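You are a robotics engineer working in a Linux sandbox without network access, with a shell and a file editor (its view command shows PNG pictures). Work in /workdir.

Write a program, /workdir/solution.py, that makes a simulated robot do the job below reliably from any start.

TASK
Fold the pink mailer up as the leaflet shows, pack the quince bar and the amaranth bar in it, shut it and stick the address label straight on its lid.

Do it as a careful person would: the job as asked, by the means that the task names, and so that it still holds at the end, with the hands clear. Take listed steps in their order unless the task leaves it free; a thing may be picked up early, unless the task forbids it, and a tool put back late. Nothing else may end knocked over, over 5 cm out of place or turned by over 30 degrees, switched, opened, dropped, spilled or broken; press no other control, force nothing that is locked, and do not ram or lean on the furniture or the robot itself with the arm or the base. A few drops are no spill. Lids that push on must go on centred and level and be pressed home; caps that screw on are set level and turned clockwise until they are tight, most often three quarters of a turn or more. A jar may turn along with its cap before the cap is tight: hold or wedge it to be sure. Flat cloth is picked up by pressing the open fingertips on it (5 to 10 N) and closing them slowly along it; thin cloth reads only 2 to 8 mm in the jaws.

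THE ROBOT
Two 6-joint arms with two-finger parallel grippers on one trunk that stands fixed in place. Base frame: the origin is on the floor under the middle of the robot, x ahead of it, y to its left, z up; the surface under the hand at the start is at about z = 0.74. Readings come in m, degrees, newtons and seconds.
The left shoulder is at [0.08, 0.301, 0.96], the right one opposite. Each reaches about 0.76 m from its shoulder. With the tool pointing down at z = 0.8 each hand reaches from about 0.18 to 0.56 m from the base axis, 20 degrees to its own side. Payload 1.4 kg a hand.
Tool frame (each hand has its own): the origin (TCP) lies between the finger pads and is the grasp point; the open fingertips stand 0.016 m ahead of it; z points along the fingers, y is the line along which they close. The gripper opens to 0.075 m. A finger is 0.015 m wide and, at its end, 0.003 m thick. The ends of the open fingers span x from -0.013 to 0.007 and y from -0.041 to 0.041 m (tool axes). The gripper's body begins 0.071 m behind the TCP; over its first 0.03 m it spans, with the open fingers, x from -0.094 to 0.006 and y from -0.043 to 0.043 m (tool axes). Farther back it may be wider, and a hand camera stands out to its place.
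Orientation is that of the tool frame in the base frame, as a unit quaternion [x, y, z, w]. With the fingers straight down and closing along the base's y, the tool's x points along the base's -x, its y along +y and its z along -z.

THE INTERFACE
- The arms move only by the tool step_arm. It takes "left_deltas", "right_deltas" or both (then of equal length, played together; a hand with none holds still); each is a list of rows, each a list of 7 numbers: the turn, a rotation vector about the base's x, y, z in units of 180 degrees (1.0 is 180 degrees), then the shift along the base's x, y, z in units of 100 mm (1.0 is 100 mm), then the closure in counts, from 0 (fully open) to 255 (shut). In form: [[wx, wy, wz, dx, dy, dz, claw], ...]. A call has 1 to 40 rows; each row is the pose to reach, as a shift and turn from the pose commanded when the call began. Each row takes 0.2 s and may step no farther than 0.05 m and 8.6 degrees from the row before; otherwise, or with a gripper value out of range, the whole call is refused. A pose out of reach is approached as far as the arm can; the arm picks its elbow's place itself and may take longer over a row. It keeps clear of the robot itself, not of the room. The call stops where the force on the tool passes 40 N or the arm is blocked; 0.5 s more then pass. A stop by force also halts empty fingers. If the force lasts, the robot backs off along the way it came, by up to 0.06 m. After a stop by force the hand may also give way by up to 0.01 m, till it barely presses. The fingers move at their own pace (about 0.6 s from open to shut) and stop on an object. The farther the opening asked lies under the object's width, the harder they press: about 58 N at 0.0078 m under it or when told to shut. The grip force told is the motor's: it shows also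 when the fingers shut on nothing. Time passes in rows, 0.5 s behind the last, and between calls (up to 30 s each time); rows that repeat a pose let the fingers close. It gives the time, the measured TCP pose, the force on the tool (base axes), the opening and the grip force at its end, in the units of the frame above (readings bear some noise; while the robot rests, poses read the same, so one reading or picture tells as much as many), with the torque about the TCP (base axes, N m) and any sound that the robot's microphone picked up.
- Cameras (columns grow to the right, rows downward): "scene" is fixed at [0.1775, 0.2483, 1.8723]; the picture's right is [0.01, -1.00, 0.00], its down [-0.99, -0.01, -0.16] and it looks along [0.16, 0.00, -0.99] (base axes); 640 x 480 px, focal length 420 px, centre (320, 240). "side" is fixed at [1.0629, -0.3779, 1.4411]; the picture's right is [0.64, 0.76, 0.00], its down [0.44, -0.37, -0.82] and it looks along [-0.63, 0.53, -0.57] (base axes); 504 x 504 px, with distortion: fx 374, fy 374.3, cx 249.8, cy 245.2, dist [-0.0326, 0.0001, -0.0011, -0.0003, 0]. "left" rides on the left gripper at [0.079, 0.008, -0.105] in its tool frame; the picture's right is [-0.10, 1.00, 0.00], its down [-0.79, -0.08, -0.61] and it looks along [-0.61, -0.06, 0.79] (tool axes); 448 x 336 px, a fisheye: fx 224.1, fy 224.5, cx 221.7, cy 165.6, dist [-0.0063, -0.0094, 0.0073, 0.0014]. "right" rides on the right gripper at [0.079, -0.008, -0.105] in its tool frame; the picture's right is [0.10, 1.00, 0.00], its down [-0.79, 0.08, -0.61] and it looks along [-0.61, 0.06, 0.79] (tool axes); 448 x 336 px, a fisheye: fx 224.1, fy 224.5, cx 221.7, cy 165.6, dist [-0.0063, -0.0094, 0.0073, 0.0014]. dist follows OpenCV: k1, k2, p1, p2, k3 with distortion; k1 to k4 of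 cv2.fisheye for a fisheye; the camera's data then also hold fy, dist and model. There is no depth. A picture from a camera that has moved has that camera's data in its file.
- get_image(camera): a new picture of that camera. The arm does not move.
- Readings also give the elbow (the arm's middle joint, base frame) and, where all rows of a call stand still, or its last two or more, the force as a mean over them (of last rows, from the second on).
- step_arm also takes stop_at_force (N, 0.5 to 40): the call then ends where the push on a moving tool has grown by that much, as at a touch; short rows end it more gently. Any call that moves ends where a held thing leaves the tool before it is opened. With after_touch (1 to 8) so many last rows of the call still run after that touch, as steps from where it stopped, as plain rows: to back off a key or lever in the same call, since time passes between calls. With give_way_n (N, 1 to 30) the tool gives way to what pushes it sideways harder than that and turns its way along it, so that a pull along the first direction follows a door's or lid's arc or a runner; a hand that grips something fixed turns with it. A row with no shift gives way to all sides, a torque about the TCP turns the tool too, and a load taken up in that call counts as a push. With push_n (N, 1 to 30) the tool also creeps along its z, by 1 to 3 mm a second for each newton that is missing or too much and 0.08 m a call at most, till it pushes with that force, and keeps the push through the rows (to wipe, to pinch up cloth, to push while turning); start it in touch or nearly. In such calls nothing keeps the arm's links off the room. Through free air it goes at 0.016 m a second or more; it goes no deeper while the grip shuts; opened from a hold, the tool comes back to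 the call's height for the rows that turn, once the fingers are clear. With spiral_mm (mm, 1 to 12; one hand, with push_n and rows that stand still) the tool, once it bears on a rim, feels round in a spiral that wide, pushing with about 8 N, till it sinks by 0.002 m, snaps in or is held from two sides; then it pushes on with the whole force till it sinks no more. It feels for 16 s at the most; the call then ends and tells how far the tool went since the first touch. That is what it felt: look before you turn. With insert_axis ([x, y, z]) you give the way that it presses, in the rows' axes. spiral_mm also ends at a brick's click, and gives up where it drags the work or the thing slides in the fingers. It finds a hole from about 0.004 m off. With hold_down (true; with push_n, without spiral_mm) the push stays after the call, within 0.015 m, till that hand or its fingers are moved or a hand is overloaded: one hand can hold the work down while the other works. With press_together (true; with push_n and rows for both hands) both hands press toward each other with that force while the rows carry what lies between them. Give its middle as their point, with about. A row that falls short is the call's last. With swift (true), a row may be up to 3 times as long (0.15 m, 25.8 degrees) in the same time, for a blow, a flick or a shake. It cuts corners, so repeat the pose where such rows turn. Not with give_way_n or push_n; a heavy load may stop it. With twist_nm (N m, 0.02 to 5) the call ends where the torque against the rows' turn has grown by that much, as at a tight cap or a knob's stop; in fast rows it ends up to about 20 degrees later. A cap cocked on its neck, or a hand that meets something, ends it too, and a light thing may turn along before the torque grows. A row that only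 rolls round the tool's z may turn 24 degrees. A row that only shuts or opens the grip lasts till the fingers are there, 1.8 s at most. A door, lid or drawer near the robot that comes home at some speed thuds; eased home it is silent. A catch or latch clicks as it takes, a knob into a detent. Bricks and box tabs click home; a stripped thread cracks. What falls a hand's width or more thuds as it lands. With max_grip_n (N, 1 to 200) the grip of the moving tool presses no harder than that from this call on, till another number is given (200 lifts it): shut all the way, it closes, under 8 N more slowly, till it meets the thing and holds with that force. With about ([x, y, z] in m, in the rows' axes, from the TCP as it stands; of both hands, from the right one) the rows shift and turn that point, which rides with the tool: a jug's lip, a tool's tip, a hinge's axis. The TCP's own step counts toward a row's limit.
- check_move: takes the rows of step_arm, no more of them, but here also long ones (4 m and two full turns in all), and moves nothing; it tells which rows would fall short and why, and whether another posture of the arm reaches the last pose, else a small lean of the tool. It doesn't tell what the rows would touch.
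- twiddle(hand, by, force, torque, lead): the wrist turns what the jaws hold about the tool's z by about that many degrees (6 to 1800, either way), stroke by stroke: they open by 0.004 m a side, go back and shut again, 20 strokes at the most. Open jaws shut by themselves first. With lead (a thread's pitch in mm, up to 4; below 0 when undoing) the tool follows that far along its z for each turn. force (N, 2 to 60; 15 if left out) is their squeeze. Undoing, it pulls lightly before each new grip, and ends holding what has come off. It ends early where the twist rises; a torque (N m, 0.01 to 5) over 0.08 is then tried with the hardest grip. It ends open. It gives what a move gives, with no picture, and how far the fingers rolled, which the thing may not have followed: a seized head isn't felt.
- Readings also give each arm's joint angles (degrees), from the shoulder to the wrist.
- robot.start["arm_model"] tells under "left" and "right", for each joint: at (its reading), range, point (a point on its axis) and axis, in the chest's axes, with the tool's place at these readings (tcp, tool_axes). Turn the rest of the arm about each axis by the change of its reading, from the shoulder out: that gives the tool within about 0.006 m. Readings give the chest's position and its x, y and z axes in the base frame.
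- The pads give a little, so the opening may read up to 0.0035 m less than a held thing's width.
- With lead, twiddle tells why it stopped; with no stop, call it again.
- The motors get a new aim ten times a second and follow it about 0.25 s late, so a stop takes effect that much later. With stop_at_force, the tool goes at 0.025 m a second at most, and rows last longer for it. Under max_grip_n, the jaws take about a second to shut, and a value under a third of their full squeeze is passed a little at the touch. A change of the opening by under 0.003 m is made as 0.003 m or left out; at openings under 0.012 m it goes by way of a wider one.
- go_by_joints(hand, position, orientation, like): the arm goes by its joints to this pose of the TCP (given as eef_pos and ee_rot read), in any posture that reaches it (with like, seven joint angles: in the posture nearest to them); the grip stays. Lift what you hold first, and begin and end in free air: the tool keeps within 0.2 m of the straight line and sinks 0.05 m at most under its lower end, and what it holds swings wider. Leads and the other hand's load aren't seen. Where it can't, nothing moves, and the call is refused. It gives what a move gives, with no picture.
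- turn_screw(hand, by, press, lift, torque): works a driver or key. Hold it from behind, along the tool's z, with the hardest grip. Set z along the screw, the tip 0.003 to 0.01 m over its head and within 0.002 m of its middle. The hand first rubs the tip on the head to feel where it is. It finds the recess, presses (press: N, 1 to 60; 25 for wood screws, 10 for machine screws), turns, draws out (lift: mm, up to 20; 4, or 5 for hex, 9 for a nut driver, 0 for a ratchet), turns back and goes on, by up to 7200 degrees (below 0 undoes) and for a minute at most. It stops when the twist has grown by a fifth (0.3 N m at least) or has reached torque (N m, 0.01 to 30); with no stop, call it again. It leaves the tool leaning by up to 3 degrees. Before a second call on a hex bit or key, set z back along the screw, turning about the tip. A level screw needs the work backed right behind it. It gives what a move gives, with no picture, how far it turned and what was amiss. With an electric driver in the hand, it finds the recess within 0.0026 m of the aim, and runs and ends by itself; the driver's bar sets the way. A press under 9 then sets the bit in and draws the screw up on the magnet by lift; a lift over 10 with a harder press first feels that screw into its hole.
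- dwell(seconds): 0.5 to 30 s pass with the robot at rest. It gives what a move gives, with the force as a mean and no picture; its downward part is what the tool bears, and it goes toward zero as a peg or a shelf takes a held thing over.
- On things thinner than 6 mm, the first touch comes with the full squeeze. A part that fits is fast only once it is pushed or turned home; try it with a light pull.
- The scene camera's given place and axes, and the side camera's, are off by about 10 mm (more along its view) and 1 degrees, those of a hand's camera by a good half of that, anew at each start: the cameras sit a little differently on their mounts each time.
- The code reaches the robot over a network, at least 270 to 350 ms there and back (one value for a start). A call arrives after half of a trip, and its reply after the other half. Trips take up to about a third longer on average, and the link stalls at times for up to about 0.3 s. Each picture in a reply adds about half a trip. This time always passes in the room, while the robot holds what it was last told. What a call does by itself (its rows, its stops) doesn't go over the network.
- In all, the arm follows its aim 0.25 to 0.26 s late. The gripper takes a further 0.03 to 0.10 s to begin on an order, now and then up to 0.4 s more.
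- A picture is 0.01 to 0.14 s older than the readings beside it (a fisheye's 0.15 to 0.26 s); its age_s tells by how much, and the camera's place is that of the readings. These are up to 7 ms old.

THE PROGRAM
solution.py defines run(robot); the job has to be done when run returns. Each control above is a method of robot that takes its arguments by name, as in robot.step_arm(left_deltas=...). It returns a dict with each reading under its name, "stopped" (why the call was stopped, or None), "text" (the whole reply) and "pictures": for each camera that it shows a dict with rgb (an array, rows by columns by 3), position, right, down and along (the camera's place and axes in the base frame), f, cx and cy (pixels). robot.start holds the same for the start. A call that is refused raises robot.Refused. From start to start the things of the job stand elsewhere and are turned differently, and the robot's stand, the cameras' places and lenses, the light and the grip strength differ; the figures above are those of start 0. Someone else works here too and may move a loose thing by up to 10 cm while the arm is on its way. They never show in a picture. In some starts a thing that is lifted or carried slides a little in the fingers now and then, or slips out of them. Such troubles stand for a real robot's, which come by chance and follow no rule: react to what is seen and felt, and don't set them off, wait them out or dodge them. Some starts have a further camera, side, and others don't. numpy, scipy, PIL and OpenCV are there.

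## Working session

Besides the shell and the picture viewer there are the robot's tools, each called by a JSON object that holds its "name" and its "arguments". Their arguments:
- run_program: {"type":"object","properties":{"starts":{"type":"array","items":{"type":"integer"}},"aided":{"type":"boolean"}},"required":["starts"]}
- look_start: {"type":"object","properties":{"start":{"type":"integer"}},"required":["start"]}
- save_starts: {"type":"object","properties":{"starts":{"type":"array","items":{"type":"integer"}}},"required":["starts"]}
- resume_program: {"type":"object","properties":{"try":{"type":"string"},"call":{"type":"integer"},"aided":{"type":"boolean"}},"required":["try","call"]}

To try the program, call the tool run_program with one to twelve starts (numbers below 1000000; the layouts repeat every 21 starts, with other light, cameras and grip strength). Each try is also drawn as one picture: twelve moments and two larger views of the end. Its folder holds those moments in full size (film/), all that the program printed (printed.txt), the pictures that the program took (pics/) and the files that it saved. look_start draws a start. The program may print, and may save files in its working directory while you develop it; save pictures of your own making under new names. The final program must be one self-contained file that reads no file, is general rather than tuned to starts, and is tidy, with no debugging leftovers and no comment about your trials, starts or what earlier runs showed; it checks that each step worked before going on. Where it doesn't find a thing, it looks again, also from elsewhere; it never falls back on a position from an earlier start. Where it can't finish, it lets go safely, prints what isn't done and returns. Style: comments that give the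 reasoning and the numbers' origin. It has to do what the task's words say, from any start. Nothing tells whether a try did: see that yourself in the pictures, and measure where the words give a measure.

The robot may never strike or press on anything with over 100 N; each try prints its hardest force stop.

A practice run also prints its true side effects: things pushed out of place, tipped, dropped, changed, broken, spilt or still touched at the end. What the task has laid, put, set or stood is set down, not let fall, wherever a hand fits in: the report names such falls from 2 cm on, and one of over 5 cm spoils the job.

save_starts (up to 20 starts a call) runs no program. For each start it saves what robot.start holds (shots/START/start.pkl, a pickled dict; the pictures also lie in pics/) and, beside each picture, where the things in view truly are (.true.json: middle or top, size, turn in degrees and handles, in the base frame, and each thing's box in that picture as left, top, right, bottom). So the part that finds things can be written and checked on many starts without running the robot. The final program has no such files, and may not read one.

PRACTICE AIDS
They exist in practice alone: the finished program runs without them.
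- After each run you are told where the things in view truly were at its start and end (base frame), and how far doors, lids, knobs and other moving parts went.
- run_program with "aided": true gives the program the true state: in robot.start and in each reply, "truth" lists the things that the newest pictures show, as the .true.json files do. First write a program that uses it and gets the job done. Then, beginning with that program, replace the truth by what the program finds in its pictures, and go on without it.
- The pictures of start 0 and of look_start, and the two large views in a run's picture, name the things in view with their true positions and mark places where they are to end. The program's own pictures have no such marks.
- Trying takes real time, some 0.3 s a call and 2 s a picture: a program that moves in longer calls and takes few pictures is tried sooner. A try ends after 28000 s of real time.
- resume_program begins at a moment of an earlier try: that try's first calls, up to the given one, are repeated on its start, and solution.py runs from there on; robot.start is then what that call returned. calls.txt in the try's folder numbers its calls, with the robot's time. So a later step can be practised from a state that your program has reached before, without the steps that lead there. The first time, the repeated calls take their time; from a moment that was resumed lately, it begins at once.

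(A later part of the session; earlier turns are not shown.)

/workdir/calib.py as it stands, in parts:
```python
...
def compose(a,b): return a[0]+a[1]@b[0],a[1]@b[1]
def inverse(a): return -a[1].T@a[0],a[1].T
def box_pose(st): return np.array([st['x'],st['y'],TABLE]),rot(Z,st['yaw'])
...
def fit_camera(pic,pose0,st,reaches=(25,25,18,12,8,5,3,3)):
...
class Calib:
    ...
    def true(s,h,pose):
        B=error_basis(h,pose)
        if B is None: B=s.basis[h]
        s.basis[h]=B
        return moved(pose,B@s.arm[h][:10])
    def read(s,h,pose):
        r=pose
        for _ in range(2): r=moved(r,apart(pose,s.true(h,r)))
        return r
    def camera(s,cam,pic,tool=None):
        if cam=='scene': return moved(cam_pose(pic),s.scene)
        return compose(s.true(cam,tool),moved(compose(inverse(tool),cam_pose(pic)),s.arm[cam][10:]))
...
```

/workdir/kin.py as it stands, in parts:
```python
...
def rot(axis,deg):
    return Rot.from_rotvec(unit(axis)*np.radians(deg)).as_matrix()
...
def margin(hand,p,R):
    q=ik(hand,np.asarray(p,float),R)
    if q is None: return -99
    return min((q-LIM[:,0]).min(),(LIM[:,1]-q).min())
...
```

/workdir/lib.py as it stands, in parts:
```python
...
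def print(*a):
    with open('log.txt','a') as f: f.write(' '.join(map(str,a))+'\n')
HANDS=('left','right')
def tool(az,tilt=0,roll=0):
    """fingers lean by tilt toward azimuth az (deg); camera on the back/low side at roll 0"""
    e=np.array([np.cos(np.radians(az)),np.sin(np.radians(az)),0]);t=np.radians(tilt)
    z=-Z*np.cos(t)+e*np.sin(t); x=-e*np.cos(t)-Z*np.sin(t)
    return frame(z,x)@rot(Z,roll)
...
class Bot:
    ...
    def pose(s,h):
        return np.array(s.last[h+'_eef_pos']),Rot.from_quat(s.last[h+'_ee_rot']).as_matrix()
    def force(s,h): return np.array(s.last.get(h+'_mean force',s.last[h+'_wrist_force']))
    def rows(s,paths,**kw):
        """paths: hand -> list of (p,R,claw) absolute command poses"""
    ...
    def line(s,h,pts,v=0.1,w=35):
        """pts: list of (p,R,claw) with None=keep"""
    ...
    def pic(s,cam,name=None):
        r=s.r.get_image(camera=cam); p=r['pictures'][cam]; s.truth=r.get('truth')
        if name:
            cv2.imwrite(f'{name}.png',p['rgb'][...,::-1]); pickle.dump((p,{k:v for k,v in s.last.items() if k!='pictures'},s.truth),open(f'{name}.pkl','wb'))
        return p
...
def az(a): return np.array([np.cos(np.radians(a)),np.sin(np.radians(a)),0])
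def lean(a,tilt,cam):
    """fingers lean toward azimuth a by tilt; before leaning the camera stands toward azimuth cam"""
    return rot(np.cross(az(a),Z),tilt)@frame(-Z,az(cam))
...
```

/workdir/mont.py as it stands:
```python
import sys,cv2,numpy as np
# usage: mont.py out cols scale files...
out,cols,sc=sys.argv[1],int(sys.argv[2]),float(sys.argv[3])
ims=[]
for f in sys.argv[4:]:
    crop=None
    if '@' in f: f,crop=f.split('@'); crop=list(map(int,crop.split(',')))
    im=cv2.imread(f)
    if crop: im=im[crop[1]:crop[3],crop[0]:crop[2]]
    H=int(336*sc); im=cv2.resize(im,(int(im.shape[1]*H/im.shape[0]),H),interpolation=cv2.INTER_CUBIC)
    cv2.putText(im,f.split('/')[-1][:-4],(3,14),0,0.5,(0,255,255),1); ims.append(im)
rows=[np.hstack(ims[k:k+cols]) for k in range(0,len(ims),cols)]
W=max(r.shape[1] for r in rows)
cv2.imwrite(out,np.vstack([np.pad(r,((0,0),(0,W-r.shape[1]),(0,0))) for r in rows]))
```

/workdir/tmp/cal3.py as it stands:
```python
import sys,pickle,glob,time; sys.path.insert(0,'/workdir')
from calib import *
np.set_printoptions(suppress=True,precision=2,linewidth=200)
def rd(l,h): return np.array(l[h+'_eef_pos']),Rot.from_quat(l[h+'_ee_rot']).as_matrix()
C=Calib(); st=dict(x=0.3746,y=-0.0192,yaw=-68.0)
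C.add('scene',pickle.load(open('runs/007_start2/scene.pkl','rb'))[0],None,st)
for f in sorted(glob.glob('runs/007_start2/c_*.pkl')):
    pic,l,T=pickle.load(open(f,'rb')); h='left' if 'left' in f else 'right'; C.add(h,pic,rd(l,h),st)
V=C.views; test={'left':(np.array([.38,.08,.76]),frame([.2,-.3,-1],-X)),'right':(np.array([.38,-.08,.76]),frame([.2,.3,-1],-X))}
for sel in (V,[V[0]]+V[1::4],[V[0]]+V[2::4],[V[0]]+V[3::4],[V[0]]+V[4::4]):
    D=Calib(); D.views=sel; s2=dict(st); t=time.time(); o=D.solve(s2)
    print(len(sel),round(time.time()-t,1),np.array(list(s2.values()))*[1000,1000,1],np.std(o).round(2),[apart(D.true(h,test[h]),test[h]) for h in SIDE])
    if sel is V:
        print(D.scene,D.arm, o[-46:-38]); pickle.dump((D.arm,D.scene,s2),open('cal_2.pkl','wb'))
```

```bash
cd /workdir
python3 - <<'E'
s=open('lib.py').read()
s+='''
from calib import *
TIP=np.array([0.001,0,0.016])
class TBot(Bot):
    """works on fingertip points in true coordinates"""
    def __init__(s,robot,cal=None):
        super().__init__(robot); s.C=Calib()
        if cal: s.C.arm,s.C.scene,s.st=pickle.load(open(cal,'rb'))
        s.goal={h:s.tip(h) for h in HANDS}
    def tip(s,h):
        p,R=s.C.true(h,s.pose(h)); return p+R@TIP,R
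    def B(s,x,y,z=0): return box_pose(s.st)[0]+box_pose(s.st)[1]@np.array([x,y,z])/1000
    def inB(s,p): return (p-box_pose(s.st)[0])@box_pose(s.st)[1]*1000
    def RB(s,a,tilt,cam): return lean(a+s.st['yaw'],tilt,cam+s.st['yaw'])
    def mv(s,left=None,right=None,v=0.1,w=35,**kw):
        paths={};ends={}
        for h,pts in (('left',left),('right',right)):
            if not pts: continue
            keep=s.cmd[h]; s.cmd[h]=s.goal[h]; L=s.line(h,pts,v,w); s.cmd[h]=keep
            ends[h]=L[-1][:2]
            paths[h]=[(*s.C.read(h,(p-R@TIP,R)),c) for p,R,c in L]
            m=min(margin(h,p,R) for p,R,c in paths[h])
            if m<4: print('  low margin',h,round(m))
        ok=s.rows(paths,**kw)
        for h in paths: s.goal[h]=ends[h] if ok else s.tip(h)
        return ok
    def say(s,tag='',hands=HANDS):
        T=s.last.get('truth') or []; m=[t for t in T if t['name']=='pink mailer']
        out=[f"{h[0]} {s.inB(s.tip(h)[0]).round(0).astype(int).tolist()} e{(s.inB(s.tip(h)[0])-s.inB(s.goal[h][0])).round(0).astype(int).tolist()} F{(s.force(h)@box_pose(s.st)[1]).round(0).astype(int).tolist()}" for h in hands]
        ang={t['name'][12:].replace('left ','L').replace('right ','R').replace(' wall',''):round(t['now']) for t in T if abs(t.get('now',0))>1}
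        snd=[f'{k}:{v}' for k,v in s.last.items() if 'sound' in k or 'hear' in k]
        print(f"#{s.ncall}",tag,*out,' '.join(f'{k}={v}' for k,v in ang.items()),*snd,[(t['centre'][:2],t['yaw'],t['tilt']) for t in m][0] if m else '')
class Counted:
    def __init__(s,r): s._r=r; s.start=r.start; s.Refused=r.Refused; s.n=0
    def __getattr__(s,k):
        def f(**kw): s.n+=1; return getattr(s._r,k)(**kw)
        return f
TBot.ncall=property(lambda s:getattr(s.r,'n',0))
def sc(a): return np.cos(np.radians(a)),np.sin(np.radians(a))
'''
open('lib.py','w').write(s)
E
cat > solution.py <<'E'
import sys; sys.path.insert(0,'/workdir')
from lib import *
def run(robot):
    b=TBot(Counted(robot),'/workdir/cal_2.pkl'); B=b.B; b.pic('scene')
    Rh=b.RB(0,30,180); Rf=b.RB(150,22,0)@rot(Z,0)
    Rf=rot(az(b.st['yaw']),12)@b.RB(180,25,0)
    b.mv([(B(-35,10,120),Rh,255),(B(-35,10,15),)],[(B(45,-135,120),Rf,255),(B(45,-135,15),)],v=0.15); b.say('above')
    b.mv([(B(-35,10,-6),)],[(B(45,-135,-2),)],v=0.03); b.say('down')
    def arc(r,a): c,s=sc(a); return B(45,-51.5-r*c,1.5+r*s)
    b.mv(right=[(B(45,-110,-2),)],v=0.03); b.say('push',['right'])
    for a in (10,20,30,45):
        b.mv(right=[(arc(60,a),)],v=0.04); b.say(a,['right'])
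    b.pic('left','a0')
    b.mv(right=[(arc(85,40),),(arc(85,8),)],v=0.06); b.say('free',['right'])
    b.r.dwell(seconds=5)
    b.mv(right=[(arc(58,10),)],v=0.06); b.say('under',['right']); b.pic('left','a1')
    def face(a,r=55,d=5): c,s=sc(a); return B(45,-51.5-r*c-d*s,1.5+r*s-d*c)
    for a in (45,60,75,90,100,110,120):
        Rf=rot(az(b.st['yaw']),max(30,min(65,110-a)))@b.RB(180,25,0)
        b.mv(right=[(face(a-30),Rf),(face(a-15),),(face(a),)],v=0.06); b.say(a,['right'])
        if a==100: b.last=b.r.dwell(seconds=10); b.pic('left','a2')
        b.mv(right=[(face(a-20),),(face(max(10,a-40)),)],v=0.06); b.say('  rel',['right'])
    for k in range(3): b.last=b.r.dwell(seconds=10); b.say('wait',[])
    b.pic('left','a3');b.pic('side','a4')
E
```

```text
(no output)
```

{"name": "run_program", "arguments": {"starts": [2], "aided": true}}

```text
start 2: the program ran to its end; ended at 95 s after 34 calls; force stops 2, the hardest at 57 N; side effects: dulces box is still touched; picture: runs/008_start2/film.png
truly, at the start (base frame, m): pink mailer middle [0.375, -0.019, 0.741], turned -68.0 degrees; quince bar middle [0.354, 0.323, 0.75], turned 17.0 degrees; pink mailer inside top [0.378, -0.018, 0.743], turned -68.0 degrees; amaranth bar middle [0.543, 0.259, 0.749], turned -116.0 degrees; address label middle [0.458, -0.297, 0.815], turned -123.0 degrees; pink mailer front wall middle [0.296, -0.051, 0.741], turned to 0.0 degrees (shut 90.0, open 0.0); pink mailer right front ear middle [0.337, -0.15, 0.741], turned to -0.0 degrees (shut 90.0, open 0.0); pink mailer left inner wall middle [0.301, 0.163, 0.741], turned to -0.0 degrees (shut 90.0, open 0.0); pink mailer left wall top middle [0.315, 0.129, 0.741], turned to -0.0 degrees (shut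 90.0, open 0.0); pink mailer right outer wall middle [0.421, -0.133, 0.741], turned to -0.0 degrees (shut 90.0, open 0.0); pink mailer left outer wall middle [0.329, 0.094, 0.741], turned to -0.0 degrees (shut 90.0, open 0.0); pink mailer right wall top middle [0.435, -0.167, 0.741], turned to -0.0 degrees (shut 90.0, open 0.0); pink mailer left back ear middle [0.412, 0.112, 0.741], turned to 0.0 degrees (shut 90.0, open 0.0); pink mailer left front ear middle [0.256, 0.049, 0.741], turned to -0.0 degrees (shut 90.0, open 0.0); pink mailer right inner wall middle [0.448, -0.201, 0.741], turned to -0.0 degrees (shut 90.0, open 0.0); pink mailer right back ear middle [0.493, -0.088, 0.741], turned to 0.0 degrees (shut 90.0, open 0.0)
truly, at the end (base frame, m): pink mailer middle [0.375, -0.019, 0.741], turned -68.0 degrees; quince bar middle [0.354, 0.323, 0.75], turned 17.0 degrees; pink mailer inside top [0.379, -0.017, 0.743], turned -68.0 degrees; amaranth bar middle [0.543, 0.259, 0.749], turned -116.0 degrees; address label middle [0.458, -0.297, 0.815], turned -123.0 degrees; pink mailer front wall middle [0.297, -0.051, 0.741], turned to 0.0 degrees (shut 90.0, open 0.0); pink mailer left outer wall middle [0.329, 0.094, 0.741], turned to 0.0 degrees (shut 90.0, open 0.0); pink mailer right front ear middle [0.338, -0.15, 0.742], turned to 0.0 degrees (shut 90.0, open 0.0); pink mailer back wall middle [0.455, 0.013, 0.741], turned to 0.0 degrees (shut 90.0, open 0.0); pink mailer left back ear middle [0.413, 0.112, 0.742], turned to 0.0 degrees (shut 90.0, open 0.0); pink mailer left front ear middle [0.257, 0.049, 0.742], turned to 0.0 degrees (shut 90.0, open 0.0); pink mailer left wall top middle [0.315, 0.129, 0.741], turned to -0.0 degrees (shut 90.0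, open 0.0); pink mailer right outer wall middle [0.422, -0.132, 0.741], turned to 0.0 degrees (shut 90.0, open 0.0); pink mailer right wall top middle [0.436, -0.167, 0.741], turned to -0.0 degrees (shut 90.0, open 0.0); pink mailer left inner wall middle [0.301, 0.163, 0.741], turned to 0.0 degrees (shut 90.0, open 0.0); pink mailer lid middle [0.532, 0.045, 0.741], turned to -0.0 degrees (shut 90.0, open 0.0)
truly, parts that move: pink mailer front wall turns from 90 (shut) to 0 (open) degrees: 0 at the start, 0 to 0 on the way, 0 at the end; pink mailer right front ear turns from 90 (shut) to 0 (open) degrees: -0 at the start, -0 to -0 on the way, 0 at the end; pink mailer left inner wall turns from 90 (shut) to 0 (open) degrees: -0 at the start, -0 to -0 on the way, 0 at the end; pink mailer left wall top turns from 90 (shut) to 0 (open) degrees: -0 at the start, -0 to -0 on the way, -0 at the end; pink mailer right outer wall turns from 90 (shut) to 0 (open) degrees: -0 at the start, -0 to -0 on the way, 0 at the end; pink mailer left outer wall turns from 90 (shut) to 0 (open) degrees: -0 at the start, -0 to -0 on the way, 0 at the end; pink mailer right wall top turns from 90 (shut) to 0 (open) degrees: -0 at the start, -0 to -0 on the way, -0 at the end; pink mailer left back ear turns from 90 (shut) to 0 (open) degrees: 0 at the start, 0 to 0 on the way, 0 at the end
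```

```bash
cd /workdir; cd $(ls -d runs/* | tail -1); cat log.txt; python3 ../../mont.py ../../tmp/m.png 5 1 a?.png
```

```text
#2 above l [-33, 10, 15] e[2, 0, 0] F[-1, -1, 2] r [47, -135, 15] e[2, 0, 0] F[-1, -1, 3]  ([0.375, -0.019], -68.0, 0)
  stopped: stopped in row 4 (right hand): the force on the tool passed its limit at 42 N (the reading
#3 down l [-34, 9, 6] e[0, 0, 0] F[-3, -1, 6] r [46, -135, 5] e[0, 0, 0] F[2, -5, 14]  ([0.375, -0.019], -68.0, 0)
  stopped: stopped in row 4 (right hand): the force on the tool passed its limit at 57 N (the reading
#4 push r [45, -135, 4] e[0, 0, 0] F[4, -2, 16]  ([0.375, -0.019], -68.0, 0)
#5 10 r [46, -113, 12] e[1, -2, 0] F[0, -2, 0]  ([0.375, -0.019], -68.0, 0)
#6 20 r [46, -110, 21] e[1, -2, -1] F[-1, 0, -2]  ([0.375, -0.019], -68.0, 0)
#7 30 r [47, -106, 30] e[2, -2, -1] F[0, 0, -2]  ([0.375, -0.019], -68.0, 0)
#8 45 r [46, -96, 42] e[1, -2, -1] F[-1, 4, -2]  ([0.375, -0.019], -68.0, 0)
#10 free r [47, -138, 13] e[2, -2, 0] F[1, -3, 2]  ([0.375, -0.019], -68.0, 0)
#12 under r [46, -110, 11] e[1, -1, -1] F[0, -2, 1]  ([0.375, -0.019], -68.0, 0)
  low margin right -52
  note: ["right hand out of reach, approached as far as the arm can: row 6 (row 6: the arm would meet the robot's body; short by 0.003 m and 6.0 degrees)"]
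#14 45 r [44, -107, 12] e[0, 0, 0] F[0, 0, 5]  ([0.375, -0.019], -68.0, 0)
  low margin right 4
#15   rel r [46, -102, 11] e[1, 4, 5] F[1, 0, 7]  ([0.375, -0.019], -68.0, 0)
  low margin right -1
  note: ["right hand out of reach, approached as far as the arm can: row 1 (row 1: the arm would meet the robot's body; short by 0.005 m and 3.0 degrees)"]
#16 60 r [46, -104, 12] e[0, 0, 0] F[1, 0, 2]  ([0.375, -0.019], -68.0, 0)
  low margin right 3
#17   rel r [47, -107, 15] e[2, -2, -1] F[1, 1, 4]  ([0.375, -0.019], -68.0, 0)
#18 75 r [47, -74, 52] e[2, -3, -1] F[1, -2, 1]  ([0.375, -0.019], -68.0, 0)
#19   rel r [47, -103, 29] e[2, -4, 0] F[2, 0, 4]  ([0.375, -0.019], -68.0, 0)
#20 90 r [46, -59, 57] e[1, -3, 0] F[0, -3, 2]  ([0.375, -0.019], -68.0, 0)
#21   rel r [46, -94, 41] e[1, -3, 0] F[2, 1, 2]  ([0.375, -0.019], -68.0, 0)
#22 100 r [47, -49, 56] e[2, -2, -1] F[0, -4, 2]  ([0.375, -0.019], -68.0, 0)
#25   rel r [47, -86, 45] e[2, -3, -1] F[1, 3, 0]  ([0.375, -0.019], -68.0, 0)
#26 110 r [47, -40, 55] e[2, -3, 0] F[0, -2, 0]  ([0.375, -0.019], -68.0, 0)
#27   rel r [47, -78, 49] e[2, -3, -2] F[1, 2, 0]  ([0.375, -0.019], -68.0, 0)
#28 120 r [47, -30, 52] e[2, -2, 0] F[-1, -3, 0]  ([0.375, -0.019], -68.0, 0)
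#29   rel r [46, -70, 53] e[1, -4, -1] F[0, 3, -2]  ([0.375, -0.019], -68.0, 0)
#30 wait  ([0.375, -0.019], -68.0, 0)
#31 wait  ([0.375, -0.019], -68.0, 0)
#32 wait  ([0.375, -0.019], -68.0, 0)
```

View /workdir/tmp/m.png

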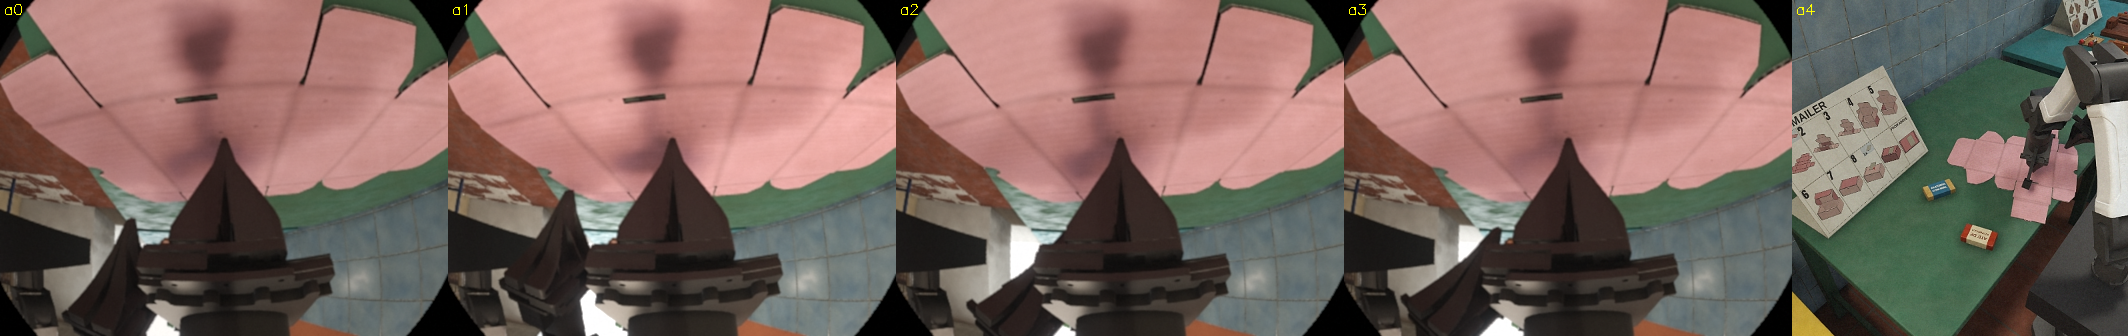

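```bash
cd /workdir; cat > solution.py <<'E'
import sys; sys.path.insert(0,'/workdir')
from lib import *
def run(robot):
    b=TBot(Counted(robot),'/workdir/cal_2.pkl'); B=b.B
    h='right'; b.mv(left=[([0.25,0.45,0.96],tool(30,0))],right=[(B(60,20,100),tool(45,0),255)],v=0.2)
    for kind,t,claw in [('y',0,255),('y',12,255),('y',25,255),('y',40,255),('y',55,255),('x',20,255),('x',40,255),('x',60,255),('x',-30,255),('x',-55,255),('f',20,255),('f',40,255),('f',55,255),('x',-20,0),('x',-45,0),('x',-65,0)]:
        if kind=='y': R=tool(45,t); p=B(60,10)
        if kind=='x': R=lean(45+np.sign(t)*60,abs(t),45+np.sign(t)*60+90*np.sign(t)); p=B(70,-20)
        if kind=='f': R=lean(115,t,115); p=B(70,-20)
        low=min((R@(np.array([x,y,0.016])-TIP))[2] for x in (-.005,.007) for y in ((-.003,.003) if claw else (-.0405,.0405)))
        z0=0.003-low
        b.mv(right=[(b.goal[h][0]+Z*0.04,),(p+Z*(z0+0.04),R,claw),(p+Z*(z0+0.012),)],v=0.1)
        pic=b.pic(h); tl=b.pose(h); c0=b.C.camera(h,pic,tl); r=fit_camera(pic,c0,b.st,(8,5,3,3))
        e0=b.tip(h)[0][2]-b.goal[h][0][2]
        dz=(compose(r[0],compose(inverse(c0),b.tip(h)))[0]-b.tip(h)[0])*1000 if r else None
        out=[]
        for d in (4,1,-2,-5):
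            b.mv(right=[(p+Z*(z0+d/1000),)],v=0.008)
            out.append(f"{(b.tip(h)[0][2]-0.74-z0)*1000:.1f}/{(b.tip(h)[0][2]-b.goal[h][0][2]-e0)*1000:.1f}/{b.force(h)[2]:.0f}")
        print(kind,t,claw,'low',round(low*1000,1),'z/err/F',*out,'vis',None if dz is None else dz.round(1))
    b.mv(right=[(b.goal[h][0]+Z*0.04,)])
E
```

```text
(no output)
```

{"name": "run_program", "arguments": {"starts": [2]}}

```text
start 2: the program ran to its end; ended at 174 s after 98 calls; force stops 2, the hardest at 40 N; side effects: none; picture: runs/009_start2/film.png
truly, at the start (base frame, m): pink mailer middle [0.375, -0.019, 0.741], turned -68.0 degrees; quince bar middle [0.354, 0.323, 0.75], turned 17.0 degrees; pink mailer inside top [0.378, -0.018, 0.743], turned -68.0 degrees; amaranth bar middle [0.543, 0.259, 0.749], turned -116.0 degrees; address label middle [0.458, -0.297, 0.815], turned -123.0 degrees; pink mailer front wall middle [0.296, -0.051, 0.741], turned to 0.0 degrees (shut 90.0, open 0.0); pink mailer right front ear middle [0.337, -0.15, 0.741], turned to -0.0 degrees (shut 90.0, open 0.0); pink mailer left inner wall middle [0.301, 0.163, 0.741], turned to -0.0 degrees (shut 90.0, open 0.0); pink mailer left wall top middle [0.315, 0.129, 0.741], turned to -0.0 degrees (shut 90.0, open 0.0); pink mailer right outer wall middle [0.421, -0.133, 0.741], turned to -0.0 degrees (shut 90.0, open 0.0); pink mailer left outer wall middle [0.329, 0.094, 0.741], turned to -0.0 degrees (shut 90.0, open 0.0); pink mailer right wall top middle [0.435, -0.167, 0.741], turned to -0.0 degrees (shut 90.0, open 0.0); pink mailer left back ear middle [0.412, 0.112, 0.741], turned to 0.0 degrees (shut 90.0, open 0.0); pink mailer left front ear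 middle [0.256, 0.049, 0.741], turned to -0.0 degrees (shut 90.0, open 0.0); pink mailer right inner wall middle [0.448, -0.201, 0.741], turned to -0.0 degrees (shut 90.0, open 0.0); pink mailer right back ear middle [0.493, -0.088, 0.741], turned to 0.0 degrees (shut 90.0, open 0.0)
truly, at the end (base frame, m): pink mailer middle [0.39, -0.014, 0.742], turned -68.0 degrees; quince bar middle [0.354, 0.323, 0.75], turned 17.0 degrees; pink mailer inside top [0.394, -0.013, 0.743], turned -68.0 degrees; amaranth bar middle [0.543, 0.259, 0.749], turned -116.0 degrees; address label middle [0.456, -0.298, 0.815], turned -123.0 degrees; pink mailer right front ear middle [0.354, -0.146, 0.742], turned to 0.0 degrees (shut 90.0, open 0.0); pink mailer front wall middle [0.312, -0.047, 0.742], turned to 0.1 degrees (shut 90.0, open 0.0); pink mailer right outer wall middle [0.437, -0.128, 0.742], turned to 0.0 degrees (shut 90.0, open 0.0); pink mailer right wall top middle [0.451, -0.162, 0.742], turned to -0.3 degrees (shut 90.0, open 0.0); pink mailer right back ear middle [0.509, -0.082, 0.742], turned to 0.0 degrees (shut 90.0, open 0.0); pink mailer right inner wall middle [0.465, -0.196, 0.742], turned to 0.3 degrees (shut 90.0, open 0.0); pink mailer back wall middle [0.47, 0.018, 0.742], turned to -0.0 degrees (shut 90.0, open 0.0); pink mailer left front ear middle [0.272, 0.053, 0.742], turned to 0.0 degrees (shut 90.0, open 0.0); pink mailer left outer wall middle [0.344, 0.099, 0.742], turned to 0.1 degrees (shut 90.0, open 0.0); pink mailer left back ear middle [0.427, 0.117, 0.742], turned to 0.1 degrees (shut 90.0, open 0.0); pink mailer right lid wing middle [0.585, -0.044, 0.742], turned to 0.0 degrees (shut 90.0, open 0.0)
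truly, parts that move: pink mailer front wall turns from 90 (shut) to 0 (open) degrees: 0 at the start, 0 to 0.1 on the way, 0.1 at the end; pink mailer right front ear turns from 90 (shut) to 0 (open) degrees: -0 at the start, -0 to -0 on the way, 0 at the end; pink mailer left inner wall turns from 90 (shut) to 0 (open) degrees: -0 at the start, -0 to -0 on the way, -0 at the end; pink mailer left wall top turns from 90 (shut) to 0 (open) degrees: -0 at the start, -0 to -0 on the way, -0 at the end; pink mailer right outer wall turns from 90 (shut) to 0 (open) degrees: -0 at the start, -0 to 0.1 on the way, 0 at the end; pink mailer left outer wall turns from 90 (shut) to 0 (open) degrees: -0 at the start, -0 to 0.3 on the way, 0.1 at the end; pink mailer right wall top turns from 90 (shut) to 0 (open) degrees: -0 at the start, -0.5 to -0 on the way, -0.3 at the end; pink mailer left back ear turns from 90 (shut) to 0 (open) degrees: 0 at the start, 0 to 0.1 on the way, 0.1 at the end
```

```bash
cd /workdir; cd $(ls -d runs/* | tail -1); cat log.txt
```

```text
y 0 255 low 0.0 z/err/F 4.6/-0.7/1 1.7/-0.6/1 -0.4/0.2/4 -0.8/2.9/8 vis [ 1.5 -0.7  0.3]
y 12 255 low -1.2 z/err/F 4.8/0.2/1 1.8/0.2/0 -0.2/1.2/4 -0.9/3.5/8 vis [0.7 0.6 0.8]
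y 25 255 low -2.5 z/err/F 4.1/-1.0/0 2.1/-0.0/1 0.2/1.1/6 -0.6/3.3/10 vis [ 0.7 -0.3 -0.3]
y 40 255 low -3.9 z/err/F 5.1/1.1/1 1.8/0.8/1 1.3/3.3/5 0.9/5.9/11 vis [-0.4 -0.2 -1. ]
y 55 255 low -4.9 z/err/F 4.8/-1.0/1 3.4/0.6/3 3.5/3.7/4 3.3/6.5/8 vis [ 5.1 -0.9 -3.7]
x 20 255 low -1.0 z/err/F 4.9/-0.1/1 2.1/0.1/-0 -0.6/0.4/4 -1.3/2.7/7 vis [-5.1 -3.   0.1]
x 40 255 low -1.9 z/err/F 5.6/1.4/1 2.8/1.6/1 -0.6/1.2/2 -1.0/3.9/4 vis [-4.6 -3.4 -0.2]
  note: ['the right wrist leant on something, up to 5 N: ']
  note: ['the right wrist leant on something, up to 11 N: ']
x 60 255 low -2.6 z/err/F 5.3/-0.7/1 1.9/-1.1/3 1.1/1.1/4 0.7/3.8/7 vis [-4.2 -4.  -0.7]
  note: ['the right wrist leant on something, up to 10 N: ']
x -30 255 low -1.5 z/err/F 5.6/-0.4/1 1.8/-1.1/2 0.3/0.4/6 -0.3/2.7/11 vis [-3.8 -5.2 -1.6]
x -55 255 low -2.5 z/err/F 4.0/0.4/1 2.2/1.6/-1 1.6/3.9/4 1.0/6.4/6 vis [-5.3 -6.4 -3.1]
f 20 255 low -2.1 z/err/F 5.8/0.6/1 1.9/-0.3/-0 0.7/1.5/4 0.1/3.9/9 vis [-6.4 -3.9 -0.2]
f 40 255 low -3.9 z/err/F 4.9/-0.6/2 4.4/1.9/6 4.6/5.1/11 5.0/8.5/17 vis [-6.9 -3.4 -1.5]
  note: ['the right forearm leant on something, up to 31 N: ']
  stopped: stopped in row 8 (right hand): the arm was blocked (forearm on something outside); the com
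  note: ['the right forearm leant on something, up to 37 N: ', 'hardest press of base, trunk or arm so far: 31 N']
  stopped: stopped in row 16 (right hand): the arm was blocked (forearm on something outside); the co
  note: ['the right forearm leant on something, up to 43 N: ', 'hardest press of base, trunk or arm so far: 43 N']
  stopped: stopped in row 25 (right hand): the arm was blocked (forearm on something outside); the co
  note: ['the right forearm leant on something, up to 26 N: ', 'hardest press of base, trunk or arm so far: 43 N']
  stopped: stopped in row 28 (right hand): the force on the tool passed its limit at 40 N (the readin
  note: ['the right forearm leant on something, up to 20 N: ', 'hardest press of base, trunk or arm so far: 43 N']
  stopped: stopped in row 24 (right hand): the force on the tool passed its limit at 40 N (the readin
f 55 255 low -4.9 z/err/F 41.5/0.0/10 42.9/0.0/12 38.6/0.0/3 39.2/0.0/8 vis [-6.  -2.6 -0.5]
  low margin right -1
  note: ['the right wrist leant on something, up to 11 N: ', 'hardest press of base, trunk or arm so far: 43 N']
  note: ['hardest press of base, trunk or arm so far: 43 N']
  note: ['hardest press of base, trunk or arm so far: 43 N']
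  note: ['hardest press of base, trunk or arm so far: 43 N']
  note: ['hardest press of base, trunk or arm so far: 43 N']
x -20 0 low -13.9 z/err/F -0.0/2.5/9 -0.3/5.3/15 -0.7/7.8/22 -1.2/10.3/28 vis [-6.  -9.2 -0.8]
  note: ['hardest press of base, trunk or arm so far: 43 N']
  note: ['hardest press of base, trunk or arm so far: 43 N']
  note: ['hardest press of base, trunk or arm so far: 43 N']
  note: ['hardest press of base, trunk or arm so far: 43 N']
  note: ['hardest press of base, trunk or arm so far: 43 N']
x -45 0 low -28.6 z/err/F 1.9/4.8/6 1.6/7.5/11 1.2/10.1/14 1.1/13.0/16 vis [-5.8 -9.8 -2.3]
  note: ['hardest press of base, trunk or arm so far: 43 N']
  note: ['hardest press of base, trunk or arm so far: 43 N']
  note: ['hardest press of base, trunk or arm so far: 43 N']
  note: ['hardest press of base, trunk or arm so far: 43 N']
  note: ['hardest press of base, trunk or arm so far: 43 N']
x -65 0 low -36.7 z/err/F 2.4/5.4/5 2.0/8.0/9 1.7/10.8/8 1.4/13.4/11 vis [-12.   -8.8  -3.5]
  note: ['hardest press of base, trunk or arm so far: 43 N']
```

```bash
cd /workdir; ls; wc -l *.py
```

```text
__pycache__
cal_2.pkl
calib.py
cam.py
kin.py
lib.py
model.py
mont.py
pics
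runs
shots
solution.py
start0
tmp
   75 calib.py
   21 cam.py
   64 kin.py
  120 lib.py
  109 model.py
   14 mont.py
   21 solution.py
  424 total
```

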